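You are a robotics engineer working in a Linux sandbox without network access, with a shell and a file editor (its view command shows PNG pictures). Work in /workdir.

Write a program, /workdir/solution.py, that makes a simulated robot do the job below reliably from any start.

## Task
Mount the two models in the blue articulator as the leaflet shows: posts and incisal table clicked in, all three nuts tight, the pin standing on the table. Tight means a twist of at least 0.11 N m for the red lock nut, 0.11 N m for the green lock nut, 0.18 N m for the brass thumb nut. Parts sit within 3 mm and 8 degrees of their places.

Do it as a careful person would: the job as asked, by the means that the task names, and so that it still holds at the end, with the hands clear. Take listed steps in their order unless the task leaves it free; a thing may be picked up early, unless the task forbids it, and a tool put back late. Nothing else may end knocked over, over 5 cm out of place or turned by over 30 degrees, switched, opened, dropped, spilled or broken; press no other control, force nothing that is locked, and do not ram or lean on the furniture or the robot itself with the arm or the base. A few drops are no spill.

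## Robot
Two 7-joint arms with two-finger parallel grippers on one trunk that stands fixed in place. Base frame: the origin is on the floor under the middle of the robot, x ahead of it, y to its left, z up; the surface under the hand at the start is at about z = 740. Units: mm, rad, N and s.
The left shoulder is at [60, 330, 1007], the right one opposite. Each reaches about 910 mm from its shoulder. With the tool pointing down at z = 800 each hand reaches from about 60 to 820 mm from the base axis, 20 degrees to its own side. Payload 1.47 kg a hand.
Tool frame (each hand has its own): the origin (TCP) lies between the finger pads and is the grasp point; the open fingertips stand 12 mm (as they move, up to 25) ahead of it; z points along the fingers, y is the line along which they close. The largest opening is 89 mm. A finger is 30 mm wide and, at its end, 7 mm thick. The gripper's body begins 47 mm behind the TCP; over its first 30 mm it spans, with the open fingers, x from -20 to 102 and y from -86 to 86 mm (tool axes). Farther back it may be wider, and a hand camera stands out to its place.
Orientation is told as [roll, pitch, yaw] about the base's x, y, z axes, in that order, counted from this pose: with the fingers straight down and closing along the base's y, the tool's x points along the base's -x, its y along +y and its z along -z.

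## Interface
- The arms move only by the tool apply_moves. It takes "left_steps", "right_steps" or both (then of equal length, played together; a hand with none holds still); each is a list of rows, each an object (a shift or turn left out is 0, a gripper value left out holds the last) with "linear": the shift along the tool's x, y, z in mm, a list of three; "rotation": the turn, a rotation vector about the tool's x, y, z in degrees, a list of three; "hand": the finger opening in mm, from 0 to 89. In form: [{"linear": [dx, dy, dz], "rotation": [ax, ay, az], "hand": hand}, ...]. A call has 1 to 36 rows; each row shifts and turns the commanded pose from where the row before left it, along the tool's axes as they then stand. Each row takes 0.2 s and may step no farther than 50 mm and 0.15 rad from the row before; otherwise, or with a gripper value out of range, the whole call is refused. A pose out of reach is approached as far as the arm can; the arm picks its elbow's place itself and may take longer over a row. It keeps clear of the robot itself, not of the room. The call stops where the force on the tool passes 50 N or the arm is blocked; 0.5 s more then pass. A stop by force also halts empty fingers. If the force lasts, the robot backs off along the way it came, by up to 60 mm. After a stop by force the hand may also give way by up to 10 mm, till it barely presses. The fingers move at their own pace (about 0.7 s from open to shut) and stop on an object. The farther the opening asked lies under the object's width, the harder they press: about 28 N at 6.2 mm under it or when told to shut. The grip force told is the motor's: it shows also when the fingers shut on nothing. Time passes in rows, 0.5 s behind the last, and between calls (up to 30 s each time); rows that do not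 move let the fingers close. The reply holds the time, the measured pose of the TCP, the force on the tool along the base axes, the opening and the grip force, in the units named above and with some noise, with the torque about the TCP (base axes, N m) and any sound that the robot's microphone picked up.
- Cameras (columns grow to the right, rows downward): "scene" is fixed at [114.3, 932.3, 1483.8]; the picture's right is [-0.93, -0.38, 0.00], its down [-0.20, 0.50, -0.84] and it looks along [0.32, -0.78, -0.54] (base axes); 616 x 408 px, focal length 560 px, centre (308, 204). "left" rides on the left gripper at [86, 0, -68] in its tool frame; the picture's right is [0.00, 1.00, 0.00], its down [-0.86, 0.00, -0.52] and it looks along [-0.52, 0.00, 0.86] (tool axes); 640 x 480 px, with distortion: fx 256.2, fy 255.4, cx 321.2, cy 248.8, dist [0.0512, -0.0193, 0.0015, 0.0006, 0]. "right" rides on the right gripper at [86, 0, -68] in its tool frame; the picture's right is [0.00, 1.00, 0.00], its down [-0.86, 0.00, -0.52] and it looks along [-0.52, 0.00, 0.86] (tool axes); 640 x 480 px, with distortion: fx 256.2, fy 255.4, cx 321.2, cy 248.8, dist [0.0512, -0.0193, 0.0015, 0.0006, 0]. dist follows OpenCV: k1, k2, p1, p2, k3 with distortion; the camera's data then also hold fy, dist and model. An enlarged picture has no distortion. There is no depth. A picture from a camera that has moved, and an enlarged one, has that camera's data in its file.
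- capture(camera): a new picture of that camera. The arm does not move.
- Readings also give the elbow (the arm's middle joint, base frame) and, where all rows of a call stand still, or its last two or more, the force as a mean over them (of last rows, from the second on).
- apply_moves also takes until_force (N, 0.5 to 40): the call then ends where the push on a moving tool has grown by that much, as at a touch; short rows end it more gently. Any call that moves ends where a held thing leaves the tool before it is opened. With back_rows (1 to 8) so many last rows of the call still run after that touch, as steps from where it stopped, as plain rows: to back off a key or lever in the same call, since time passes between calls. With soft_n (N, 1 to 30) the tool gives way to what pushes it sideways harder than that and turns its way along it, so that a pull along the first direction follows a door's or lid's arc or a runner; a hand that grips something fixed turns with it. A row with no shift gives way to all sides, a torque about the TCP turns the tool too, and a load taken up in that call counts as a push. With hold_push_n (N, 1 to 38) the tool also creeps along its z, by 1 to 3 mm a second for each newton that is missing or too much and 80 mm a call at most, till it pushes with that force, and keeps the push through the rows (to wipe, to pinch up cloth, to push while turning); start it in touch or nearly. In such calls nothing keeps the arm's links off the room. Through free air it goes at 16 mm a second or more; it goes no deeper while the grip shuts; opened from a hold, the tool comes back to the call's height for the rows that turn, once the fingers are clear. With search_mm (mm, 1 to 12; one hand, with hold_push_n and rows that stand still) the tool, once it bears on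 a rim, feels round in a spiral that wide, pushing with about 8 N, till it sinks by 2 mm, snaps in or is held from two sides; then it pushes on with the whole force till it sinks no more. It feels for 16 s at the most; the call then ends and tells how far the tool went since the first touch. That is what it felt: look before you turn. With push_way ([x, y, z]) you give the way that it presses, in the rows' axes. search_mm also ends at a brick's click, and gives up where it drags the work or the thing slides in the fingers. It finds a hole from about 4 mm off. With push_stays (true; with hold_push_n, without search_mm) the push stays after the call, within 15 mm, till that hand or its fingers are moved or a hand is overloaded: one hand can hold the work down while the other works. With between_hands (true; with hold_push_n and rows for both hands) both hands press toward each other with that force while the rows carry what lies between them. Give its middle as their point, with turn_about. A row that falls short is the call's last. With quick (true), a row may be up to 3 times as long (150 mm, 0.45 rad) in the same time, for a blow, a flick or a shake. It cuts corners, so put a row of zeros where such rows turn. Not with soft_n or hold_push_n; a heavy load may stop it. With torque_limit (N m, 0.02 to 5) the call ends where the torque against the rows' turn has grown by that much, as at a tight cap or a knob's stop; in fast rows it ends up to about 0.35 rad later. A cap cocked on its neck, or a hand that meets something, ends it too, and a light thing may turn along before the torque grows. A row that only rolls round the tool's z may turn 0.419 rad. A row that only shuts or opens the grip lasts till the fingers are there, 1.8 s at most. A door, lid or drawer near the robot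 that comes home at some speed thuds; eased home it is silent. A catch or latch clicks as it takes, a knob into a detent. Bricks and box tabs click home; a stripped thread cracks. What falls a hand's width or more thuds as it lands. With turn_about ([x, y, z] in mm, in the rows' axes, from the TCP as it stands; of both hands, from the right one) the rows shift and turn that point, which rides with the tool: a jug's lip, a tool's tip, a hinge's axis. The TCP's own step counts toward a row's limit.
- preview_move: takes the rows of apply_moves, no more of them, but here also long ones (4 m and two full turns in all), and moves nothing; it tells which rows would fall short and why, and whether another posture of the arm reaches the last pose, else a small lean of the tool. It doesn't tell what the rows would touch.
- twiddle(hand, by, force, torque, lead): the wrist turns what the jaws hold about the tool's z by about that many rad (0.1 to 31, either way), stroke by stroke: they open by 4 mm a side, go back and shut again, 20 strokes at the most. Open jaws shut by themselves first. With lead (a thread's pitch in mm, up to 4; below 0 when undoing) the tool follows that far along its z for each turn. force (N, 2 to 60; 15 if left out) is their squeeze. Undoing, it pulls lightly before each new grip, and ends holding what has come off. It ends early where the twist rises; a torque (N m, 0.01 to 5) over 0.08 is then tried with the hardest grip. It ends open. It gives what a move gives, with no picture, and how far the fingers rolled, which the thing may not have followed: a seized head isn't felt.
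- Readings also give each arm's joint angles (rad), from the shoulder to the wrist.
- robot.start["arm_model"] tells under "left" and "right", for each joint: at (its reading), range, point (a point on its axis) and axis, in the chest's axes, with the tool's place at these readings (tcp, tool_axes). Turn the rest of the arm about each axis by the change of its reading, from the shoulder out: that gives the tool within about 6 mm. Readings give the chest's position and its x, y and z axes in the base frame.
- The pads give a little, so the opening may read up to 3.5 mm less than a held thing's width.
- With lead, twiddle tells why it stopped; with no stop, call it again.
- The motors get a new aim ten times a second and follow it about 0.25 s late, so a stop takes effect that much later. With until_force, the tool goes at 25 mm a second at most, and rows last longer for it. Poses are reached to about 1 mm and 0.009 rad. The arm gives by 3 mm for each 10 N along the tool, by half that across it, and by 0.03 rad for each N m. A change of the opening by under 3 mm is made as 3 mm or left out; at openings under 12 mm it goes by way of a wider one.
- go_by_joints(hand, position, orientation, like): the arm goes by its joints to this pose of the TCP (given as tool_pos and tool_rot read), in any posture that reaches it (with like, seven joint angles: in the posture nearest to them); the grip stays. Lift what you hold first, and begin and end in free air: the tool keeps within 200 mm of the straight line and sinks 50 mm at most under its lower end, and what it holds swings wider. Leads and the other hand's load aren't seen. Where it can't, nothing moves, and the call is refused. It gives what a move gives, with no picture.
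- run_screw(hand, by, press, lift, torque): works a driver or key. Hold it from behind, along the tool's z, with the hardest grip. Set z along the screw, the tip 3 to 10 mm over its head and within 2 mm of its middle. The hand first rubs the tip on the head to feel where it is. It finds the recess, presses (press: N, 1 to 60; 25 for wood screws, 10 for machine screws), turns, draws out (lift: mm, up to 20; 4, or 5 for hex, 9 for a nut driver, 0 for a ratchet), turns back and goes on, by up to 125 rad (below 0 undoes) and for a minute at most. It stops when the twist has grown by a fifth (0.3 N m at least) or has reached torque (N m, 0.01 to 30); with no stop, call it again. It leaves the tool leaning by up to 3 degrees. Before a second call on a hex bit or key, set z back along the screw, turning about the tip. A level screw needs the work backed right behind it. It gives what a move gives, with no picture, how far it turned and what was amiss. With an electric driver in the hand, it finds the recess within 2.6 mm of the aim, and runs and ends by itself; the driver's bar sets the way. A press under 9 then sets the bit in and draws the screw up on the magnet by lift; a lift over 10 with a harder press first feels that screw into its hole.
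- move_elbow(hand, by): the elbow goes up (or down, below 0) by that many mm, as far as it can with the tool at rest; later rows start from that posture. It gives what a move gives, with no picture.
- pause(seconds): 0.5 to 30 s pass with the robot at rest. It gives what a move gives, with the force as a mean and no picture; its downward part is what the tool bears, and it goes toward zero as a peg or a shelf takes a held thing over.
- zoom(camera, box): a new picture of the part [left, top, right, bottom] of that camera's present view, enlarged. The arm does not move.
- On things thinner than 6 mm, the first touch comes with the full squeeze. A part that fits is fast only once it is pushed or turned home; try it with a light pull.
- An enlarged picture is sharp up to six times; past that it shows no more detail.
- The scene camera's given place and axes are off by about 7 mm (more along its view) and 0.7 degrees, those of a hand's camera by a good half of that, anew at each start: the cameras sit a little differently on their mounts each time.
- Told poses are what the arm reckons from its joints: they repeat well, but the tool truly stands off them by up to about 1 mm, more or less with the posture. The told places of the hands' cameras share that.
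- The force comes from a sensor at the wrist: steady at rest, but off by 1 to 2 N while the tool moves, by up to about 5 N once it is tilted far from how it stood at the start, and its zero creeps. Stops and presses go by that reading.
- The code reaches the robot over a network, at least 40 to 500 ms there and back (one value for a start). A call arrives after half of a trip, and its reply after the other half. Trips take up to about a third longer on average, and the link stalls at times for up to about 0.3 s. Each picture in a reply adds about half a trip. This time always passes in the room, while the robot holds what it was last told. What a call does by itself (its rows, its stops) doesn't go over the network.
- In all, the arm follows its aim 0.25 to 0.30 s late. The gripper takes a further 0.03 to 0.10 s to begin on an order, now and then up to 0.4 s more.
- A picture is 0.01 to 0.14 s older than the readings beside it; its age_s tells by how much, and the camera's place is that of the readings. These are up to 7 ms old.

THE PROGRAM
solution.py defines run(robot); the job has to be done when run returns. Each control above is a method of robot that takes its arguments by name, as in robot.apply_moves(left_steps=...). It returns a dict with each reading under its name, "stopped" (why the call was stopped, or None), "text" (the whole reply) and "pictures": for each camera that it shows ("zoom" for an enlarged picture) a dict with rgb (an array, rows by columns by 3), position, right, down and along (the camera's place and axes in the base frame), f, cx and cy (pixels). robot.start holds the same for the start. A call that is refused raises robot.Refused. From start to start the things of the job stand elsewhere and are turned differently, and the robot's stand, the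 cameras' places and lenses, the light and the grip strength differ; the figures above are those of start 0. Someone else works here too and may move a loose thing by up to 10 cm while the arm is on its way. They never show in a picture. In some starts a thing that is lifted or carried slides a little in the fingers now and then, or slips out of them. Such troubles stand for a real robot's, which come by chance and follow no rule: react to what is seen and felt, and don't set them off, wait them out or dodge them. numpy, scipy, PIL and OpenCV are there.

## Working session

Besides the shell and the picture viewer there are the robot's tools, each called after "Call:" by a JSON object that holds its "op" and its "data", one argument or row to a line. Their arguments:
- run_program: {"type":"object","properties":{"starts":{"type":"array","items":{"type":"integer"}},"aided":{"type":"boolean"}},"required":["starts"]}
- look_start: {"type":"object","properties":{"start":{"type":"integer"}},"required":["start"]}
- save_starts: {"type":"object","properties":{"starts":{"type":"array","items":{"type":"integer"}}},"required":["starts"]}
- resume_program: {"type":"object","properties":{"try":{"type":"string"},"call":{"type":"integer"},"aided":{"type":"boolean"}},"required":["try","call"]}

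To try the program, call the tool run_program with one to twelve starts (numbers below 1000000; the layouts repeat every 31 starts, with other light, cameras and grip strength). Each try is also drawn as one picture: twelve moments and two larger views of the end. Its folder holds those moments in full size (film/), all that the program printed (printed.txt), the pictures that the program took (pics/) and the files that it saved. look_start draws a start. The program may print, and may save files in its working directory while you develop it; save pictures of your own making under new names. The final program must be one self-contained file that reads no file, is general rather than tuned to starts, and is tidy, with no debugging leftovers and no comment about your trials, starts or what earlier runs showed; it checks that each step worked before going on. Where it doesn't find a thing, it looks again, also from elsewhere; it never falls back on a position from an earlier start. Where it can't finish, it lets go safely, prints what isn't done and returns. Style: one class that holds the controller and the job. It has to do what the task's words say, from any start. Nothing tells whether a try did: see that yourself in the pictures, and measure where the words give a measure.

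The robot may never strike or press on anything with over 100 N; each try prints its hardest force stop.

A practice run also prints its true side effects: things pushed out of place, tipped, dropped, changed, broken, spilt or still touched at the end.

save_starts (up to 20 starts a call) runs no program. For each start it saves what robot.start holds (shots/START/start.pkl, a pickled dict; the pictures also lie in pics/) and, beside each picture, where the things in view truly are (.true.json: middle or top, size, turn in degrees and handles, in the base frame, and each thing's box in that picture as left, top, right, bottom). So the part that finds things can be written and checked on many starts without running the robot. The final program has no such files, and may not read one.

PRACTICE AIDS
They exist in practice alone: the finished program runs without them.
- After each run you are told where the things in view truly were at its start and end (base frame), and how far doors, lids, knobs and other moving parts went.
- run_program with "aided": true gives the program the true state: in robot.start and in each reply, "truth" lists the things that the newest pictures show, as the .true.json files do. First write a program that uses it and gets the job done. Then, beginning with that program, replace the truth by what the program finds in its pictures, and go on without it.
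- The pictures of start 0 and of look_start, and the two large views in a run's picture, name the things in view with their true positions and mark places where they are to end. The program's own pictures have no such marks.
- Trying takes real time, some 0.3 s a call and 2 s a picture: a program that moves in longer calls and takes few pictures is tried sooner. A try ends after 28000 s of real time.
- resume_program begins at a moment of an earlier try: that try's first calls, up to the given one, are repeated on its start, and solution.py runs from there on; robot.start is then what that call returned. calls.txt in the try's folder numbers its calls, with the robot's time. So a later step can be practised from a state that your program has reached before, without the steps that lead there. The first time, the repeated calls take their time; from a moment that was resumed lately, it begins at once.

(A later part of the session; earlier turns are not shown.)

```bash
cd /workdir && cat src/d_dev.py; cat dev/full.py dev/x.py dev/off.py; cat /tmp/ed1.py; ls runs | tail -30; cat build.sh
```

```text
# ================================================================ DEV HARNESS
import pickle, os, time, traceback, warnings
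warnings.filterwarnings('ignore','Gimbal')
from PIL import Image
np.set_printoptions(suppress=True, precision=2, linewidth=170)
TRUE={'articulator frame':('frame',(0,-6.5,10.5)),'post rack':('rack',(0,0,12)),'black mounting plate':('black plate',(0,0,6)),'incisal table':('incisal table',(0,0,7.5)),
 'yellow lower model':('lower model',(0,-1,11.5)),'purple bite record':('bite record',(0,-3.8,4)),'green upper model':('upper model',(0,-1,14)),'white mounting plate':('white plate',(0,0,15)),
 'green post':('green post',(0,3.1,47)),'red post':('red post',(0,3.1,47)),'upper arm':('upper arm',(0,-8.5,8)),'green lock nut':('green nut',(0,0,7)),'red lock nut':('red nut',(0,0,7)),'brass thumb nut':('brass nut',(0,0,7)),'incisal pin':('pin',(0,0,43))}
def true_poses(things):
    return {TRUE[t['name']][0]:flat(*t['centre'],t['yaw']*DEG)@pose(-np.array(TRUE[t['name']][1])) for t in things or [] if t['name'] in TRUE}
def ps(T): return f"{T[:3,3].round(1)} rpy{(Rotation.from_matrix(T[:3,:3]).as_euler('xyz')/DEG).round(1)}"
def log(*a):
    with open('log.txt','a') as f: print(*a,file=f)
class Spy:
    def __init__(s,robot): s.r=robot; s.start=robot.start; s.Refused=robot.Refused; s.n=0; s.truth={}; s.fresh={}; s.loud=False; s.h='right'; s.t=0; s.take(robot.start)
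    def take(s,r):
        if r.get('truth'): s.fresh={t['name']:t for t in r['truth']}; s.truth.update(s.fresh)
    def __getattr__(s,k):
        def call(**kw):
            try: r=getattr(s.r,k)(**kw)
            except s.Refused as e: log('REFUSED',k,e); raise
            s.n+=1; s.take(r); s.t=r.get('time_s',s.t)
            if k not in('zoom','capture'):
                extra=[l for l in r['text'].split('\n') if not l.startswith(('left_','right_','chest','time_s','left joints','right joints','truth')) and 'an f, cx' not in l and l!='taken' and not l.startswith('stops so far')]
                h=s.h=kw.get('hand') or ('left' if 'left_steps' in kw else 'right' if 'right_steps' in kw else s.h)
                line=' '.join(map(str,(f"   #{s.n} t={r.get('time_s')} {h[0]} {k.replace('apply_moves','')}",*[f'{a}={b}' for a,b in kw.items() if 'steps' not in a and a not in('push_way','like','position','orientation','hand')],r.get(h+'_tool_pos'),'F',r.get(h+'_contact_force'),'w',r.get(h+'_grip_width'),'|',' / '.join(extra).replace('the commanded pose now lies on the row','@').split('@')[0].replace('the force on the tool changed by as much as was asked','TOUCH')[:330])))
                with open('all.txt','a') as f: print(line,'M',r.get(h+'_ft_torque'),np.round(r[h+'_joint angles'],1),file=f)
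                if extra or s.loud or k=='move_elbow': log(line,*([np.round(r[h+'_joint angles'],1)] if k=='move_elbow' else []))
            return r
        return call
def draw(shot,m,T,name):
    im=np.clip(255*(shot.image/np.percentile(shot.image,99))**.75,0,255).astype(np.uint8)
    for u in project(shot,apply(T,m.points[visible(shot,m,T)]))[0]: cv2.circle(im,tuple(np.round(np.clip(u,-1e4,1e4)*16).astype(int).tolist()),12,(255,255,0),-1,cv2.LINE_AA,4)
    os.makedirs('ov',exist_ok=True); Image.fromarray(im).save(f'ov/{name}.jpg',quality=88)
class Dev(Articulator):
    def __init__(s,robot,state=None):
        spy=Spy(robot)
        if state:
            d=pickle.load(open(state,'rb')); spy.start={**d['start'],**robot.start,'pictures':d['start']['pictures']}; spy.n=d['n']; spy.truth={**d['truth'],**spy.truth}
        Articulator.__init__(s,spy); s.events=[]
        if state:
            for k,v in d['attrs'].items(): setattr(s,k,v)
            s.racked-=set(s.mounted); s.events=[]
    def save(s,tag):
        attrs={k:v for k,v in s.__dict__.items() if k not in('robot','parts','last_shot')}
        attrs['reading']={k:v for k,v in s.reading.items() if k not in('pictures',)}
        os.makedirs('st',exist_ok=True)
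        pickle.dump(dict(attrs=attrs,n=s.robot.n,truth=s.robot.truth,start=s.robot.start),open(f'st/{s.robot.n}.pkl','wb')); log(f'==== {tag}: call {s.robot.n} t={s.reading["time_s"]}')
    def event(s,text): s.events.append(f'#{s.robot.n} {text}'); log('!!',text)
    def shoot(s,*a,**k):
        s.last_shot=shot=Articulator.shoot(s,*a,**k); shot.n=s.robot.n
        os.makedirs('shots',exist_ok=True)
        pickle.dump(dict(shot={k:v for k,v in shot.__dict__.items() if k not in('image','others')},name=(list(a[3:])+[k.get('name')])[0],where=dict(s.where),held=s.held and dict(s.held.__dict__),opening=s.opening(shot.hand),truth=dict(s.robot.truth)),open(f'shots/{shot.n}.pkl','wb'))
        return shot
    def err(s,name,T):
        t=[t for n,t in s.robot.fresh.items() if n in TRUE and TRUE[n][0]==name]
        if not t: return ''
        t=t[0]; f=s.parts[name].fold
        return f" err{(apply(T,TRUE[t['name']][1])-t['centre']).round(1)}"+(f" {wrap(yaw_of(T)-t['yaw']*DEG,2*np.pi/f)/DEG:.0f}" if f else '')+(f" tilt {t['tilt']}" if t.get('tilt') else '')
    def measure(s,hand,name,guess,*a,**k):
        T,score,shot=r=Articulator.measure(s,hand,name,guess,*a,**k)
        draw(shot,s.parts[name].model,T,f'{shot.n:04d}_{name.replace(" ","_")}')
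        log(f'  #{shot.n} measure {name} {score:.2f} {ps(T)} d={(inv(guess)@T)[:3,3].round(1)}{s.err(name,T)}'); return r
    def measure_held(s,hand,*a,**k):
        old=s.held.pose; r=Articulator.measure_held(s,hand,*a,**k); shot=s.last_shot; n=s.held.name
        draw(shot,s.parts[n].model,shot.tool@s.held.pose,f'{shot.n:04d}_held_{n.replace(" ","_")}')
        d,a=gap(old,s.held.pose)
        if d>4 or a>5*DEG or r<0.4: s.event(f'held {n} {r:.2f} {d:.0f}mm {a/DEG:.0f}deg')
        log(f'  #{shot.n} held {n} {r:.2f} change {ps(inv(old)@s.held.pose)} w={s.opening(hand)}{s.err(n,shot.tool@s.held.pose)}'); return r
    def offset(s,seat):
        r=Articulator.offset(s,seat); t=f'  offset {ps(inv(seat)@s.tool(s.held.hand)@s.held.pose)} F{s.force(s.held.hand)} bias {s.bias}'
        if t!=getattr(s,'_t',''): log(t)
        s._t=t; return r
    def install(s,name):
        s.save(name); return Articulator.install(s,name)
    def pick(s,pl):
        log(f'PICK {pl.name} {pl.hand} lean {lean_of(pl.grasp@DOWN)/DEG:.0f} hand lean {lean_of(s.where[pl.name]@pl.grasp@DOWN)/DEG:.0f} turn {pl.hold.turn/DEG:.0f} cost {pl.cost:.0f}'); r=Articulator.pick(s,pl)
        if not r: s.event('pick failed '+pl.name)
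        return r
    def push(s,hand,force,**k):
        if 'search_mm' in k: s.event('search '+str(s.held and s.held.name))
        s.robot.loud=True; r=Articulator.push(s,hand,force,**k); s.robot.loud=False; return r
    def survey(s,names,everywhere=False):
        if not everywhere: s.event(f'survey {names}')
        return Articulator.survey(s,names,everywhere)
    def calibrate(s,hand):
        r=Articulator.calibrate(s,hand); log('CAL',hand,r,ps(inv(MOUNT)@s.mount[hand]))
        if not r: s.event('calibration failed '+hand)
        return r
    def fly(s,hand,goal,*a,**k):
        r=Articulator.fly(s,hand,goal,*a,**k)
        if not r: s.event(f'fly short {gap(s.tool(hand),goal)[0]:.0f} mm')
        return r
    def set_aside(s,name,*a): s.event('aside '+name); return Articulator.set_aside(s,name,*a)
    def put_back(s,*a): s.event('put back '+s.held.name); return Articulator.put_back(s,*a)
    def plan_shift(s): r=Articulator.plan_shift(s); s.event(f'shift {(r[0]-s.where["frame"])[:2,3].round()} {r[2]}'); return r
    def set_in(s,pl):
        r=Articulator.set_in(s,pl)
        if not r: s.event('set_in failed '+pl.name)
        return r
    def approach(s,hand,goal,height):
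        s._miss=[]; s._goal=goal; r=Articulator.approach(s,hand,goal,height); log('  approach',' '.join(s._miss)); s._goal=None; return r
    def touch(s,hand,goal,*a):
        r=Articulator.touch(s,hand,goal,*a); log('  touch',(s.tool(hand)-goal)[:3,3].round(1),f'{gap(s.tool(hand),goal)[1]/DEG:.1f}'); return r
    def line(s,hand,*a,**k):
        r=Articulator.line(s,hand,*a,**k)
        if getattr(s,'_goal',None) is not None: s._miss.append('%.1f,%.1f'%tuple((s.tool(hand)-s._goal)[:2,3]))
        return r
    def sits(s,name):
        r=Articulator.sits(s,name)
        if not r: s.event('does not sit '+name)
        return r
    def hunt(s,name,place):
        s.save('hunt '+name); t=time.time(); r=Articulator.hunt(s,name,place); T=s.where[name]
        s.event(f'hunt {name} {r} lean {lean_of(T)/DEG:.0f}'); log(f'  hunted {ps(T)} {s.err(name,T)} real {time.time()-t:.0f}'); return r
    def review(s): s.event('review'); return Articulator.review(s)
    def put_down(s,T): log('  PUT DOWN',ps(T),f'lean {lean_of(T)/DEG:.0f} hand lean {lean_of(T@inv(s.held.pose)@DOWN)/DEG:.0f}'); return Articulator.put_down(s,T)
    def feel_top(s,name,top):
        h,G=r=Articulator.feel_top(s,name,top); log('  top felt',name,ps(inv(G)@s.tool(h))); return r
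    def go(s,job=None):
        t=time.time()
        try: (job or s.run)()
        except Exception: print(traceback.format_exc()[-900:])
        print(f't={s.robot.t} real={time.time()-t:.0f} calls={s.robot.n};','; '.join(s.events)[:700])
_fit=fit_any_way
def fit_any_way(shots,m,*a):
    T,score=r=_fit(shots,m,*a); log(f'  #{shots[0].n} any way {len(shots)} shots {score:.2f} {ps(T)} from {a[-1].round()}')
    for sh in shots: draw(sh,m,T,f'{sh.n:04d}_any')
    return r
def run(robot):
    Dev(robot).go()
def run(robot):
    d=Dev(robot,'/workdir/runs/038_start107/st/278.pkl')
    def job():
        for name in POSTS:
            for k in range(4):
                if name in d.mounted: break
                d.review() if d.shaken else d.install(name)
    d.go(job)
import sys,pickle,glob
sys.path.insert(0,'/workdir'); sys.path.insert(0,'/workdir/dev')
from solution import *
from PIL import Image
def state(run,start,n=None):
    fs=sorted(glob.glob(f'/workdir/runs/{run:03d}_start{start}/st/*.pkl'),key=lambda f:int(f.split('/')[-1][:-4]))
    f=fs[-1] if n is None else [f for f in fs if int(f.split('/')[-1][:-4])<=n][-1]
    d=pickle.load(open(f,'rb')); a=Articulator(SimpleNamespace(start=d['start']))
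    for k,v in d['attrs'].items(): setattr(a,k,v)
    a.racked-=set(a.mounted); a.truth=d['truth']; return a
def topview(a,extra=(),out='/tmp/m.png'):
    im=np.full((730,1200,3),255,np.uint8)
    def dots(P,c):
        for x,y,z in P[np.argsort(P[:,2])]: cv2.circle(im,(int(540-y),int(1000-x)),2,c or (255,int(max(0,220-3*(z-740))),0),-1)
    dots(a.strangers,None)
    for n,T in a.where.items(): dots(apply(T,a.parts[n].model.cloud),(0,0,200))
    for P in extra: dots(P,(0,160,0))
    Image.fromarray(im[100:,100:1100]).save(out)
import re
def sub(path, old, new, count=1):
    s=open(path).read(); assert s.count(old)>=1, old[:60]; assert count!=1 or s.count(old)==1, ('multi',old[:60])
    open(path,'w').write(s.replace(old,new))
def method(path, name, new):
    s=open(path).read(); m=re.search(r'\n    def %s\(.*?(?=\n\n    def |\n\n    # ---|\Z)'%name, s, re.S); assert m, name
    open(path,'w').write(s[:m.start()]+('\n'+new.strip('\n') if new else '')+('\n' if m.end()==len(s) else '')+(s[m.end():] if new else s[m.end()+1:]))
038_start106
038_start107
038_start108
038_start93
038_start94
038_start95
038_start96
038_start97
039_start107
040_start16
040_start17
040_start18
040_start19
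040_start20
040_start21
040_start22
040_start23
040_start24
040_start25
040_start26
040_start27
041_start17
041_start18
041_start23
041_start24
041_start25
041_start26
041_start54
041_start55
041_start57
#!/bin/bash
# usage: build.sh [experiment.py]
cd /workdir
if [ -n "$1" ]; then cat src/a_geo.py src/b_parts.py src/c_*.py src/d_dev.py "$1" > solution.py; else cat src/a_geo.py src/b_parts.py src/c_*.py src/e_run.py > solution.py; fi
python3 -m py_compile solution.py
```

```bash
cd /workdir && grep -n "#54[0-9] \|#55[0-9] \|#56[0-9] " runs/041_start23/all.txt | cut -c1-330; echo; tail -30 runs/041_start23/log.txt | cut -c1-260
```

```text
427:   #540 t=1358.9 r  [635.5, -174.8, 852.4] F [0.9, 0.6, 0.0] w 38.9 |  M [-0.1, 0.11, 0.0] [ 0.5  0.5 -0.3  1.7  0.2  0.9  1.9]
428:   #541 t=1360.6 r  [634.9, -174.2, 852.9] F [1.0, 0.6, 0.0] w 38.9 |  M [-0.09, 0.13, 0.0] [ 0.3  0.5 -0.1  1.7  0.1  0.9  1.1]
429:   #542 t=1362.0 r  [635.3, -174.5, 852.2] F [1.3, 1.1, 0.0] w 28.1 |  M [-0.17, 0.14, 0.01] [ 0.3  0.5 -0.1  1.7  0.1  0.9  1.1]
430:   #543 t=1364.7 r  hold_push_n=7.4 soft_n=2 [635.6, -174.4, 852.1] F [-0.1, 0.8, 6.4] w 28.1 |  M [-0.09, 0.11, 0.05] [ 0.3  0.5 -0.1  1.7  0.1  0.9  1.1]
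431:   #544 t=1369.1 r  hold_push_n=8 torque_limit=0.27 [635.5, -174.8, 850.4] F [1.5, 0.7, 0.0] w 27.4 | stopped in row 14 (right hand): the torque grew by the amount asked; the commanded pose is now the measured one M [-0.06, 0.18, 0.01] [ 0.4  0.5 -0.2  1.7  0.1  0.9  1.4]
432:   #545 t=1370.5 r  [635.5, -174.8, 850.4] F [1.2, 0.6, -0.2] w 39.2 |  M [-0.09, 0.16, 0.02] [ 0.4  0.5 -0.2  1.7  0.1  0.9  1.4]
433:   #546 t=1372.2 r  [635.4, -174.6, 885.4] F [0.7, 0.9, -0.3] w 39.2 |  M [-0.14, 0.07, 0.01] [ 0.4  0.5 -0.2  1.6  0.1  1.   1.4]
434:   #547 t=1373.9 r  [635.7, -174.7, 919.6] F [1.0, 0.8, -0.1] w 88.9 |  M [-0.12, 0.14, 0.02] [ 0.4  0.5 -0.2  1.6  0.1  1.1  1.4]
435:   #549 t=1378.9 r  [460.6, -530.5, 986.4] F [1.4, 0.9, 0.1] w 88.9 |  M [-0.14, 0.2, 0.02] [-0.1 -0.1 -0.4  2.1 -0.   1.1 -1.5]
436:   #550 t=1383.6 l  [578.0, -124.1, 905.9] F [-0.6, -0.3, -0.9] w 88.6 |  M [0.06, -0.09, 0.02] [ 0.9  0.9 -0.3  0.9  0.2  1.4 -2.7]
437:   #551 t=1384.9 l  [579.1, -124.2, 907.9] F [-0.6, -0.4, -0.8] w 88.6 |  M [0.07, -0.09, 0.02] [ 0.8  0.9 -0.3  0.9  0.2  1.4 -2.7]
438:   #552 t=1386.7 l  [579.0, -124.2, 908.0] F [-0.5, -0.3, -0.8] w 7.2 |  M [0.06, -0.08, 0.01] [ 0.9  0.9 -0.3  0.9  0.2  1.4 -2.7]
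439:   #553 t=1387.6 l  [579.0, -124.2, 908.0] F [-0.5, -0.5, -0.8] w 7.2 |  M [0.09, -0.08, 0.02] [ 0.9  0.9 -0.3  0.9  0.2  1.4 -2.7]
440:   #554 t=1389.5 l  until_force=7 [593.1, -136.0, 901.9] F [-0.4, -0.3, -0.7] w 7.2 | left hand out of reach, approached as far as the arm can: row 6 (row 6: the arm is stretched; short by 3.0 mm and 0.0 rad) M [0.06, -0.06, 0.01] [ 0.8  1.1 -0.3  0.5  0.2  1.5 -2.6]
441:   #555 t=1391.3 l  [573.6, -119.0, 936.9] F [-0.5, -0.2, -0.8] w 7.2 |  M [0.05, -0.07, 0.02] [ 0.8  0.9 -0.2  0.9  0.2  1.4 -2.6]
442:   #556 t=1393.0 l  [565.1, -112.3, 972.5] F [-0.5, -0.4, -0.5] w 88.9 |  M [0.09, -0.08, 0.01] [ 0.8  0.8 -0.2  0.9  0.2  1.5 -2.6]
443:   #557 t=1397.7 l  [459.1, 529.2, 988.0] F [-0.7, -0.2, -0.6] w 88.9 |  M [0.05, -0.12, 0.01] [ 0.4 -0.1 -0.8  2.1 -0.1  1.2 -1.4]
444:   #558 t=1398.9 l  [459.1, 529.0, 987.9] F [-0.6, -0.3, -0.6] w 88.9 |  M [0.06, -0.1, 0.01] [ 0.4 -0.1 -0.8  2.1 -0.1  1.2 -1.4]
445:   #559 t=1402.4 r  [635.9, -173.0, 899.7] F [1.2, 0.5, -0.1] w 88.9 |  M [-0.08, 0.16, 0.02] [ 0.3  0.5 -0.1  1.6  0.   1.1 -0.3]
446:   #560 t=1404.1 r  [635.8, -173.4, 899.6] F [1.3, 0.8, -0.1] w 41.8 |  M [-0.13, 0.18, 0.02] [ 0.3  0.5 -0.1  1.6  0.   1.1 -0.3]
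447:   #561 t=1405.3 r  [636.3, -173.3, 864.7] F [1.3, 0.9, 0.1] w 41.8 |  M [-0.14, 0.18, 0.01] [ 0.3  0.5 -0.   1.6  0.   1.  -0.3]
448:   #562 t=1407.0 r  [636.3, -173.4, 864.6] F [1.2, 0.8, 0.0] w 0.0 |  M [-0.13, 0.16, 0.01] [ 0.3  0.5 -0.   1.6  0.   1.  -0.3]
449:   #563 t=1409.7 r  hold_push_n=2.4 soft_n=1 [636.0, -173.6, 862.9] F [0.9, 0.6, 2.5] w 0.0 |  M [-0.14, 0.13, 0.01] [ 0.3  0.5 -0.   1.6  0.   1.  -0.3]
450:   #564 t=1411.8 r twiddle by=31 force=15 torque=0.08 lead=1.0 [635.0, -173.4, 863.0] F [1.1, 0.9, 0.0] w 0.0 | fingers rolled: 0.0 / strokes: 0 / stopped: the jaws are shut, and hold nothing M [-0.17, 0.17, 0.01] [ 0.3  0.5 -0.   1.6  0.   1.  -0.3]
451:   #565 t=1413.5 r  [635.8, -173.5, 863.1] F [1.4, 0.8, -0.3] w 40.0 |  M [-0.14, 0.2, 0.01] [ 0.3  0.5 -0.   1.6  0.   1.  -0.3]
452:   #566 t=1415.2 r  [635.5, -174.0, 862.1] F [0.8, 0.8, 0.0] w 40.0 |  M [-0.11, 0.1, 0.02] [ 0.2  0.5  0.1  1.6 -0.1  1.  -1.1]
453:   #567 t=1416.8 r  [635.3, -173.6, 863.0] F [1.2, 0.8, 0.9] w 0.0 |  M [-0.1, 0.16, 0.02] [ 0.2  0.5  0.1  1.6 -0.1  1.  -1.1]
454:   #568 t=1419.5 r  hold_push_n=7.4 soft_n=2 [635.6, -173.4, 863.0] F [-0.5, -0.1, 7.6] w 0.0 |  M [-0.13, 0.23, 0.0] [ 0.2  0.5  0.1  1.6 -0.1  1.  -1.1]
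455:   #569 t=1427.1 r  hold_push_n=8 torque_limit=0.27 [636.5, -174.7, 862.8] F [0.8, -0.1, 7.4] w 0.0 |  M [-0.25, 0.21, 0.07] [ 0.3  0.5 -0.   1.6  0.   1.  -0.3]

  #524 held brass nut 0.85 change [0.2 0.  0.1] rpy[-0.2 -0.1  0. ] w=27.4 err[-0.2 -0.2 -0.1]
  #525 measure frame 0.61 [ 635.6 -173.4  739.9] rpy[ -0.   -0.1 -98.6] d=[-0.1  0.2 -0.1] err[-0.8 -0.4  0.4] -1
  #526 measure white plate 0.70 [ 636.4 -175.2  808.9] rpy[ -0.   -0.2 -98.1] d=[ 1.4  0.3 -0. ] err[-0.6 -0.2 -0.1] -0
  approach 0.1,-0.8 0.1,-0.3 0.1,-0.1
   #530 t=1200.1 r  until_force=5 [635.5, -175.4, 858.5] F [0.3, 0.3, 0.0] w 27.4 | stopped in row 14 (right hand): TOUCH; 
  touch [-0.1 -0.2  6.4] 0.1
  offset [-0.2 -0.1  6.4] rpy[ 0.1 -0.  -0. ] F[0.3 0.3 0. ] bias -0.6
   #531 t=1202.8 r  hold_push_n=2.4 soft_n=1 [635.4, -175.3, 858.5] F [0.6, -0.3, 3.4] w 27.4 | 
  offset [-0.2 -0.   6.4] rpy[ 0.1 -0.1 -0. ] F[ 0.6 -0.3  3.4] bias -0.6
   #536 t=1212.3 r  hold_push_n=2.4 soft_n=1 [635.8, -173.0, 858.0] F [0.8, -0.3, 4.1] w 27.7 | 
   #537 t=1274.1 r twiddle by=31 force=15 torque=0.08 lead=1.0 [634.6, -175.2, 854.3] F [1.3, 0.8, 0.0] w 41.8 | fingers rolled: 19.199 / strokes: 7
   #538 t=1333.9 r twiddle by=31 force=15 torque=0.08 lead=1.0 [635.4, -175.4, 853.1] F [1.0, 0.6, -0.1] w 42.1 | fingers rolled: 15.708 / strokes: 6
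   #539 t=1357.7 r twiddle by=31 force=15 torque=0.08 lead=1.0 [635.5, -174.8, 852.4] F [0.9, 0.6, 0.1] w 41.8 | fingers rolled: 2.321 / strokes: 3 / stopped: the twist at the wrist rose to the torque asked for
   #543 t=1364.7 r  hold_push_n=7.4 soft_n=2 [635.6, -174.4, 852.1] F [-0.1, 0.8, 6.4] w 28.1 | 
   #544 t=1369.1 r  hold_push_n=8 torque_limit=0.27 [635.5, -174.8, 850.4] F [1.5, 0.7, 0.0] w 27.4 | stopped in row 14 (right hand): the torque grew by the amount asked; the commanded pose is now the measured one
  #548 measure frame 0.66 [ 635.2 -173.2  740. ] rpy[  0.   -0.1 -98.6] d=[-0.1 -0.4  0. ] err[-1.2 -0.2  0.5] -1
   #554 t=1389.5 l  until_force=7 [593.1, -136.0, 901.9] F [-0.4, -0.3, -0.7] w 7.2 | left hand out of reach, approached as far as the arm can: row 6 (row 6: the arm is stretched; short by 3.0 mm and 0.0 rad)
  approach -56.2,49.0 -42.1,37.2
  touch [-42.1  37.2  38.4] 0.1
  top felt brass nut [ 47.2  30.5 -38.4] rpy[ 0.  -0.1  0.1]
   #563 t=1409.7 r  hold_push_n=2.4 soft_n=1 [636.0, -173.6, 862.9] F [0.9, 0.6, 2.5] w 0.0 | 
   #564 t=1411.8 r twiddle by=31 force=15 torque=0.08 lead=1.0 [635.0, -173.4, 863.0] F [1.1, 0.9, 0.0] w 0.0 | fingers rolled: 0.0 / strokes: 0 / stopped: the jaws are shut, and hold nothing
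   #568 t=1419.5 r  hold_push_n=7.4 soft_n=2 [635.6, -173.4, 863.0] F [-0.5, -0.1, 7.6] w 0.0 | 
   #573 t=1435.2 r  hold_push_n=7.4 soft_n=2 [635.0, -173.8, 856.7] F [-0.1, -0.1, 7.3] w 27.4 | 
   #574 t=1438.0 r  hold_push_n=8 torque_limit=0.27 [635.9, -173.2, 856.4] F [1.6, 0.1, 0.5] w 27.4 | stopped in row 5 (right hand): the torque grew by the amount asked; the commanded pose is now the measured one
  #578 measure frame 0.79 [ 635.4 -173.4  740.1] rpy[ -0.    0.  -98.5] d=[0.2 0.2 0.1] err[-1.  -0.4  0.6] -1
   #583 t=1456.2 l  until_force=7 [594.5, -138.2, 899.6] F [-0.3, 0.0, -0.9] w 7.2 | left hand out of reach, approached as far as the arm can: row 7 (row 7: the arm is stretched; short by 6.0 mm and 0.0 rad)
  approach -56.5,49.1 -40.9,35.2
  touch [-40.9  35.2  36.1] 0.2
  top felt brass nut [ 45.7  28.7 -36.1] rpy[ 0.  -0.2  0. ]
```

```bash
cd /workdir && grep -n "#18[0-9] \|#19[0-9] " runs/041_start25/all.txt | cut -c1-330; echo; awk '/==== upper model/{f=1} f' runs/041_start25/log.txt | head -60 | cut -c1-260; ls runs/040_start23; 
```

```text
125:   #182 t=378.2 r  [460.0, -529.8, 987.7] F [-0.3, -0.7, 0.0] w 88.9 |  M [0.12, -0.06, -0.01] [-1.  -0.1  0.5  2.1  0.   1.2 -1.5]
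126:   #183 t=383.7 l  [858.1, 153.5, 851.7] F [0.3, -0.4, 0.1] w 88.9 |  M [0.05, 0.06, 0.05] [ 0.4  1.1 -0.2  1.  -0.5  0.6  1. ]
127:   #185 t=386.0 l  [858.1, 153.6, 852.1] F [0.2, -0.2, -0.1] w 64.9 |  M [0.04, 0.02, 0.04] [ 0.4  1.1 -0.2  1.  -0.5  0.6  1. ]
128:   #186 t=387.5 l  [858.3, 155.7, 817.2] F [-0.2, -0.2, 0.4] w 64.9 |  M [0.02, 0.01, 0.02] [ 0.4  1.1 -0.2  1.  -0.5  0.5  1. ]
129:   #187 t=390.2 l  until_force=6 [857.7, 156.4, 777.6] F [0.1, -0.2, 0.0] w 64.9 |  M [0.05, 0.0, 0.03] [ 0.4  1.2 -0.2  0.9 -0.5  0.5  1.1]
130:   #188 t=392.4 l  [857.7, 156.4, 777.6] F [0.3, -0.3, -0.1] w 0.0 |  M [0.05, 0.02, 0.04] [ 0.4  1.2 -0.2  0.9 -0.5  0.5  1.1]
131:   #189 t=394.6 l  [857.7, 156.4, 777.6] F [0.2, -0.1, 0.0] w 65.1 |  M [0.04, 0.01, 0.02] [ 0.4  1.2 -0.2  0.9 -0.5  0.5  1.1]
132:   #190 t=396.8 l  [857.4, 156.2, 837.6] F [0.1, -0.4, 0.1] w 65.1 |  M [0.06, 0.03, 0.05] [ 0.4  1.1 -0.2  1.  -0.5  0.6  1. ]
133:   #191 t=398.4 l  [857.4, 156.1, 851.9] F [0.0, -0.2, 0.0] w 88.9 |  M [0.03, 0.0, 0.03] [ 0.3  1.1 -0.1  1.  -0.6  0.6  1. ]
134:   #194 t=402.5 l  [629.3, 150.4, 1017.3] F [0.1, -0.2, 0.2] w 88.9 |  M [0.04, 0.02, 0.02] [ 0.2  0.1  0.2  1.9 -0.3  0.7  0.5]
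135:   #197 t=437.6 l  [459.1, 530.1, 987.3] F [0.4, -0.1, -0.1] w 88.9 |  M [0.03, 0.06, 0.0] [-0.2 -0.1 -0.3  2.1 -0.   1.1 -1.5]

==== upper model: call 181 t=371.9
!! aside upper model
PICK upper model left lean 40 hand lean 40 turn 0 cost 51
  #184 measure upper model 0.73 [861.3 155.8 739.9] rpy[  -0.    -0.1 -160.9] d=[-0.4 -2.1 -0.1] err[-0.  -0.3 -0.1] -1
!! pick failed upper model
==== upper model: call 190 t=396.8
!! aside upper model
PICK upper model left lean 40 hand lean 40 turn 0 cost 80
  #192 measure upper model 0.07 [859.5 151.9 740. ] rpy[   0.    -0.  -160.7] d=[ 2.9  3.1 -0. ] err[-57.8 -21.2  -0. ] 0
  #193 measure upper model 0.06 [852.6 172.  740. ] rpy[   0.     0.  -154.1] d=[  2.9 -18.2  -0. ] err[-64.8  -1.1  -0. ] 7
!! survey ['upper model']
  #196 measure upper model 0.64 [918.3 169.8 740.8] rpy[   0.3    0.3 -161.7] d=[ 5.8 -0.9  0.8] err[ 0.9 -3.2  0.8] -1
!! pick failed upper model
==== upper model: call 196 t=402.5
!! aside upper model
calls.txt
film.png
printed.txt
solution.py
```

```bash
cd /workdir && cat runs/040_start23/printed.txt | cut -c1-300; wc -l runs/040_start23/calls.txt; sed -n 330,420p runs/040_start23/calls.txt | cut -c1-200
```

```text
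Stopped: the upper arm does not go into its seat. Not done: upper arm, green nut, red nut, brass nut, pin
852 runs/040_start23/calls.txt
330 574.8 s apply_moves
331 574.9 s zoom
332 575.7 s zoom
333 576.8 s apply_moves
334 580.0 s apply_moves
335 581.3 s apply_moves
336 582.6 s apply_moves
337 583.8 s apply_moves
338 585.9 s apply_moves
339 588.6 s apply_moves
340 589.9 s apply_moves
341 593.7 s apply_moves
342 593.9 s zoom
343 594.6 s zoom
344 595.7 s apply_moves
345 599.0 s apply_moves
346 600.2 s apply_moves
347 603.1 s apply_moves
348 605.8 s apply_moves
349 607.6 s apply_moves
350 609.3 s apply_moves
351 611.0 s apply_moves
352 612.6 s apply_moves
353 612.8 s zoom
354 613.1 s zoom
355 616.0 s apply_moves
356 617.3 s apply_moves
357 617.4 s zoom
358 619.2 s apply_moves
359 620.5 s apply_moves
360 623.0 s apply_moves
361 624.4 s apply_moves
362 626.1 s apply_moves
363 626.2 s zoom
364 630.9 s apply_moves
365 631.0 s zoom
366 631.8 s zoom
367 632.8 s apply_moves
368 635.3 s apply_moves
369 636.6 s apply_moves
370 637.8 s apply_moves
371 639.1 s apply_moves
372 640.4 s apply_moves
373 641.6 s apply_moves
374 642.9 s apply_moves
375 647.3 s apply_moves
376 650.0 s apply_moves
377 651.9 s apply_moves
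378 653.5 s apply_moves
379 655.2 s apply_moves
380 657.1 s apply_moves
381 659.2 s apply_moves
382 661.0 s apply_moves
383 661.9 s apply_moves
384 664.4 s apply_moves
385 665.6 s apply_moves
386 669.5 s apply_moves
387 672.2 s apply_moves
388 674.9 s apply_moves
389 677.5 s apply_moves
390 679.0 s apply_moves
391 680.6 s apply_moves
392 682.3 s apply_moves
393 682.5 s zoom
394 682.8 s zoom
395 683.2 s zoom
396 686.1 s apply_moves
397 686.2 s zoom
398 688.2 s apply_moves
399 689.5 s apply_moves
400 692.0 s apply_moves
401 693.6 s apply_moves
402 695.3 s apply_moves
403 695.4 s zoom
404 699.2 s apply_moves
405 699.3 s zoom
406 700.2 s zoom
407 701.3 s apply_moves
408 703.8 s apply_moves
409 705.1 s apply_moves
410 706.4 s apply_moves
411 707.6 s apply_moves
412 712.2 s apply_moves
413 714.8 s apply_moves
414 716.7 s apply_moves
415 718.4 s apply_moves
416 720.0 s apply_moves
417 721.9 s apply_moves
418 723.8 s apply_moves
419 725.7 s apply_moves
420 726.5 s apply_moves
```

```bash
cd /workdir && for r in 23 54; do awk '/==== upper arm/{f=1} /==== green nut/{f=0} f' runs/041_start$r/log.txt | head -24 | cut -c1-220; echo; done
```

```text
==== upper arm: call 363 t=644.6
PICK upper arm right lean 0 hand lean 0 turn 270 cost 39
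  #366 measure upper arm 0.77 [ 718.2 -365.1  739.8] rpy[ -0.1  -0.  175. ] d=[-0.9 -0.3 -0.2] err[-1.  -0.7 -0.2] -0
  #373 held upper arm 0.71 change [-0.1 -0.3  0.1] rpy[ 0.  -0.6 -0.1] w=33.8 err[-0.5  0.2 -0. ] 0
  #374 measure frame 0.65 [ 634.8 -173.3  740. ] rpy[  0.1  -0.  -97.6] d=[0.1 0.1 0. ] err[-0.7 -0.5  0.5] -1
  #375 measure white plate 0.00 [ 635.5 -173.7  808.9] rpy[ -0.1  -0.1 -97.8] d=[-0.  0.  0.] err[-0.5 -0.7 -0.1] 0
  approach 0.5,0.6 0.8,0.6 -0.3,-0.0
   #379 t=674.8 r  until_force=5 [638.3, -174.1, 843.6] F [0.1, 0.8, 0.8] w 33.8 | stopped in row 12 (right hand): TOUCH; 
  touch [0.  0.2 0.6] 0.4
  offset [-0.1  0.1  0.6] rpy[ 0.3 -0.2 -0.1] F[0.1 0.8 0.8] bias -0.6
   #380 t=677.5 r  hold_push_n=7.4 soft_n=1 [638.1, -174.1, 843.5] F [-0.9, -0.3, 7.2] w 33.8 | 
  offset [-0.1 -0.   0.5] rpy[ 0.4 -0.2 -0.1] F[-0.9 -0.3  7.2] bias -0.6
  #385 measure frame 0.71 [ 634.8 -173.5  739.7] rpy[  0.1  -0.  -97.5] d=[ 0.2  0.  -0.3] err[-0.7 -0.7  0.2] -1
  #386 measure upper arm 0.66 [ 635.3 -173.8  816.9] rpy[  0.    0.3 -97.8] d=[0.2 0.5 0.4] err[-1.2 -0.7 -0.1] -1

==== upper arm: call 370 t=702.0
PICK upper arm right lean 4 hand lean 4 turn 270 cost 31
  #372 measure upper arm 0.77 [ 719.2 -364.7  739.8] rpy[ -0.1   0.  174.8] d=[-0.8 -0.5 -0.2] err[-0.  -0.2 -0.2] -0
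  #380 held upper arm 0.74 change [-0.7  1.5  0.2] rpy[ 0.1 -0.2 -0.6] w=34.0 err[-0.3 -0.3  0.2] -0
  #381 measure frame 0.70 [ 635.3 -173.4  739.8] rpy[  0.1   0.  -97.9] d=[ 0.7  0.3 -0.2] err[-0.1 -0.5  0.3] -1
  #382 measure white plate 0.00 [ 635.9 -173.   808.6] rpy[ 0.1 -0.1 -7.4] d=[-0.  0.  0.] err[-0.1 -1.  -0.4] -0
  approach 0.0,-1.1 0.1,-1.3 -0.5,0.0 0.6,-0.1 0.0,-0.1
   #388 t=736.3 r  until_force=5 [638.2, -173.5, 844.0] F [0.6, 1.0, 1.0] w 34.0 | stopped in row 11 (right hand): TOUCH; 
  touch [ 0.  -0.1  0.4] 0.3
  offset [0.1 0.2 0.4] rpy[ 0.3 -0.1  0. ] F[0.6 1.  1. ] bias -0.4
   #389 t=739.0 r  hold_push_n=7.6 soft_n=1 [638.1, -173.4, 843.9] F [0.1, 1.3, 5.8] w 34.0 | 
  offset [0.1 0.1 0.3] rpy[ 0.3 -0.2  0. ] F[0.1 1.3 5.8] bias -0.4
  #394 measure frame 0.73 [ 635.3 -173.2  739.6] rpy[  0.1   0.  -98. ] d=[-0.2 -0.1 -0.4] err[-0.2 -0.3  0.1] -1
  #395 measure upper arm 0.68 [ 636.  -173.1  816.9] rpy[  0.2   0.1 -97.9] d=[-0.2  0.7  0.4] err[-0.4  0.  -0.2] -1
```

```bash
cd /workdir && sed -n 420,520p runs/040_start23/calls.txt | awk '{printf "%s:%s:%s ", $1,$2,substr($4,1,2)} END{print ""}'; sed -n 520,852p runs/040_start23/calls.txt | awk '{printf "%s:%d:%s ", $1,$2,substr($4,1,2)} END{print ""}' | cut -c1-3500
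```

```text
420:726.5:ap 421:729.0:ap 422:730.2:ap 423:734.2:ap 424:736.9:ap 425:739.5:ap 426:742.2:ap 427:744.9:ap 428:746.3:ap 429:748.0:ap 430:749.6:ap 431:749.8:zo 432:750.2:zo 433:750.5:zo 434:757.0:ap 435:758.3:ap 436:759.2:ap 437:762.2:ap 438:763.5:ap 439:764.7:ap 440:767.2:ap 441:769.1:ap 442:776.2:ap 443:776.3:zo 444:779.5:ap 445:779.7:zo 446:782.9:ap 447:783.0:zo 448:786.6:ap 449:786.8:zo 450:791.0:ap 451:791.1:zo 452:800.3:ap 453:801.8:ap 454:801.9:zo 455:805.1:ap 456:805.3:zo 457:808.4:ap 458:808.6:zo 459:812.1:ap 460:812.3:zo 461:816.5:ap 462:816.6:zo 463:833.7:ap 464:834.5:ap 465:837.6:ap 466:838.9:ap 467:841.3:ap 468:843.2:ap 469:849.5:ap 470:849.6:zo 471:852.8:ap 472:853.0:zo 473:856.2:ap 474:856.3:zo 475:860.0:ap 476:860.1:zo 477:864.3:ap 478:864.4:zo 479:873.7:ap 480:875.1:ap 481:875.3:zo 482:878.4:ap 483:878.6:zo 484:881.7:ap 485:881.9:zo 486:885.4:ap 487:885.6:zo 488:889.8:ap 489:889.9:zo 490:908.9:ap 491:910.2:ap 492:911.0:ap 493:914.1:ap 494:915.4:ap 495:917.8:ap 496:919.7:ap 497:925.2:ap 498:925.3:zo 499:928.5:ap 500:928.7:zo 501:931.9:ap 502:932.0:zo 503:935.6:ap 504:935.8:zo 505:940.0:ap 506:940.1:zo 507:949.3:ap 508:950.8:ap 509:951.0:zo 510:954.1:ap 511:954.3:zo 512:957.4:ap 513:957.6:zo 514:961.1:ap 515:961.3:zo 516:965.5:ap 517:965.6:zo 518:988.7:ap 519:989.5:ap 520:992.6:ap 
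520:992:ap 521:993:ap 522:995:ap 523:996:ap 524:998:ap 525:1000:ap 526:1004:ap 527:1004:zo 528:1007:ap 529:1007:zo 530:1010:ap 531:1012:ap 532:1012:zo 533:1016:ap 534:1017:ap 535:1017:zo 536:1021:ap 537:1021:zo 538:1031:ap 539:1032:ap 540:1032:zo 541:1036:ap 542:1036:zo 543:1039:ap 544:1039:zo 545:1043:ap 546:1043:zo 547:1047:ap 548:1047:zo 549:1070:ap 550:1070:ap 551:1073:ap 552:1075:ap 553:1077:ap 554:1079:ap 555:1084:ap 556:1084:zo 557:1087:ap 558:1087:zo 559:1090:ap 560:1091:zo 561:1094:ap 562:1094:zo 563:1099:ap 564:1099:zo 565:1108:ap 566:1109:ap 567:1110:zo 568:1113:ap 569:1113:zo 570:1116:ap 571:1116:zo 572:1120:ap 573:1120:zo 574:1124:ap 575:1124:zo 576:1144:ap 577:1145:ap 578:1148:ap 579:1149:ap 580:1152:ap 581:1154:ap 582:1160:ap 583:1160:zo 584:1164:ap 585:1164:zo 586:1167:ap 587:1167:zo 588:1171:ap 589:1171:zo 590:1175:ap 591:1175:zo 592:1185:ap 593:1186:ap 594:1186:zo 595:1189:ap 596:1190:zo 597:1193:ap 598:1193:zo 599:1196:ap 600:1197:zo 601:1201:ap 602:1201:zo 603:1220:ap 604:1221:ap 605:1224:ap 606:1226:ap 607:1227:ap 608:1228:ap 609:1229:ap 610:1231:ap 611:1232:ap 612:1234:ap 613:1236:ap 614:1243:ap 615:1244:zo 616:1247:ap 617:1247:zo 618:1250:ap 619:1250:zo 620:1254:ap 621:1254:zo 622:1258:ap 623:1258:zo 624:1268:ap 625:1269:ap 626:1269:zo 627:1272:ap 628:1273:zo 629:1276:ap 630:1276:zo 631:1279:ap 632:1280:zo 633:1284:ap 634:1285:ap 635:1285:zo 636:1306:ap 637:1307:ap 638:1310:ap 639:1311:ap 640:1314:ap 641:1316:ap 642:1321:ap 643:1321:zo 644:1323:mo 645:1326:ap 646:1326:zo 647:1329:ap 648:1329:zo 649:1333:ap 650:1333:zo 651:1337:ap 652:1337:zo 653:1347:ap 654:1348:ap 655:1348:zo 656:1351:ap 657:1352:zo 658:1355:ap 659:1355:zo 660:1358:ap 661:1359:zo 662:1363:ap 663:1363:zo 664:1380:ap 665:1381:ap 666:1384:ap 667:1385:ap 668:1386:ap 669:1388:ap 670:1390:ap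 671:1392:ap 672:1398:ap 673:1398:zo 674:1402:ap 675:1402:zo 676:1405:ap 677:1405:zo 678:1409:ap 679:1410:ap 680:1410:zo 681:1414:ap 682:1415:zo 683:1424:ap 684:1425:ap 685:1425:zo 686:1429:ap 687:1429:zo 688:1432:ap 689:1432:zo 690:1436:ap 691:1436:zo 692:1440:ap 693:1441:ap 694:1441:zo 695:1461:ap 696:1462:ap 697:1465:ap 698:1466:ap 699:1467:ap 700:1470:ap 701:1472:ap 702:1475:ap 703:1475:zo 704:1479:ap 705:1479:zo 706:1482:ap 707:1482:zo 708:1486:ap 709:1486:zo 710:1490:ap 711:1490:zo 712:1500:ap 713:1501:ap 714:1501:zo 715:1504:ap 716:1504:zo 717:1508:ap 718:1508:zo 719:1511:ap 720:1511:zo 721:1516:ap 722:1516:zo 723:1535:ap 724:1536:ap 725:1539:ap 726:1541:ap 727:1542:ap 728:1544:ap 729:1546:ap 730:1550:ap 731:1550:zo 732:1553:ap 733:1553:zo 734:1556:ap 735:1557:zo 736:1560:ap 737:1560:zo 738:1565:ap 739:1565:zo 740:1574:ap 741:1576:ap 742:1576:zo 743:1579:ap 744:1579:zo 745:1582:ap 746:1582:zo 747:1586:ap 748:1586:zo 749:1590:ap 750:1590:zo 751:1607:ap 752:1608:ap 753:1611:ap 754:1612:ap 755:1614:ap 756:1615:ap 757:1616:ap 758:1617:ap 759:1619:ap 760:1621:ap 761:1623:ap 762:1630:ap 763:1630:zo 764:1633:ap 765:1633:zo 766:1636:ap 767:1636:zo 768:1640:ap 769:1640:zo 770:1644:ap 771:1645:zo 772:1654:ap 773:1655:ap 774:1655:zo 775:1659:ap 776:1659:zo 777:1662:ap 778:1662:zo 779:1666:ap 780:1666:zo 781:1670:ap 782:1670:zo 783:1690:ap 784:1690:ap 785:1694:ap 786:1695:ap 787:1696:ap 788:1697:ap 789:1699:ap 790:1700:ap 791:1701:ap 792:1704:ap 793:1705:ap 794:1709:ap 795:1710:ap 796:1710:zo 797:1714:ap 798:1714:zo 799:1717:ap 800:1717:zo 801:1721:ap 802:1721:zo 803:1725:ap 804:1725:zo 805:1734:ap 806:1736:ap 807:1736:zo 808:1739:ap 809:1739:zo 810:1743:ap 811:1743:zo 8
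```

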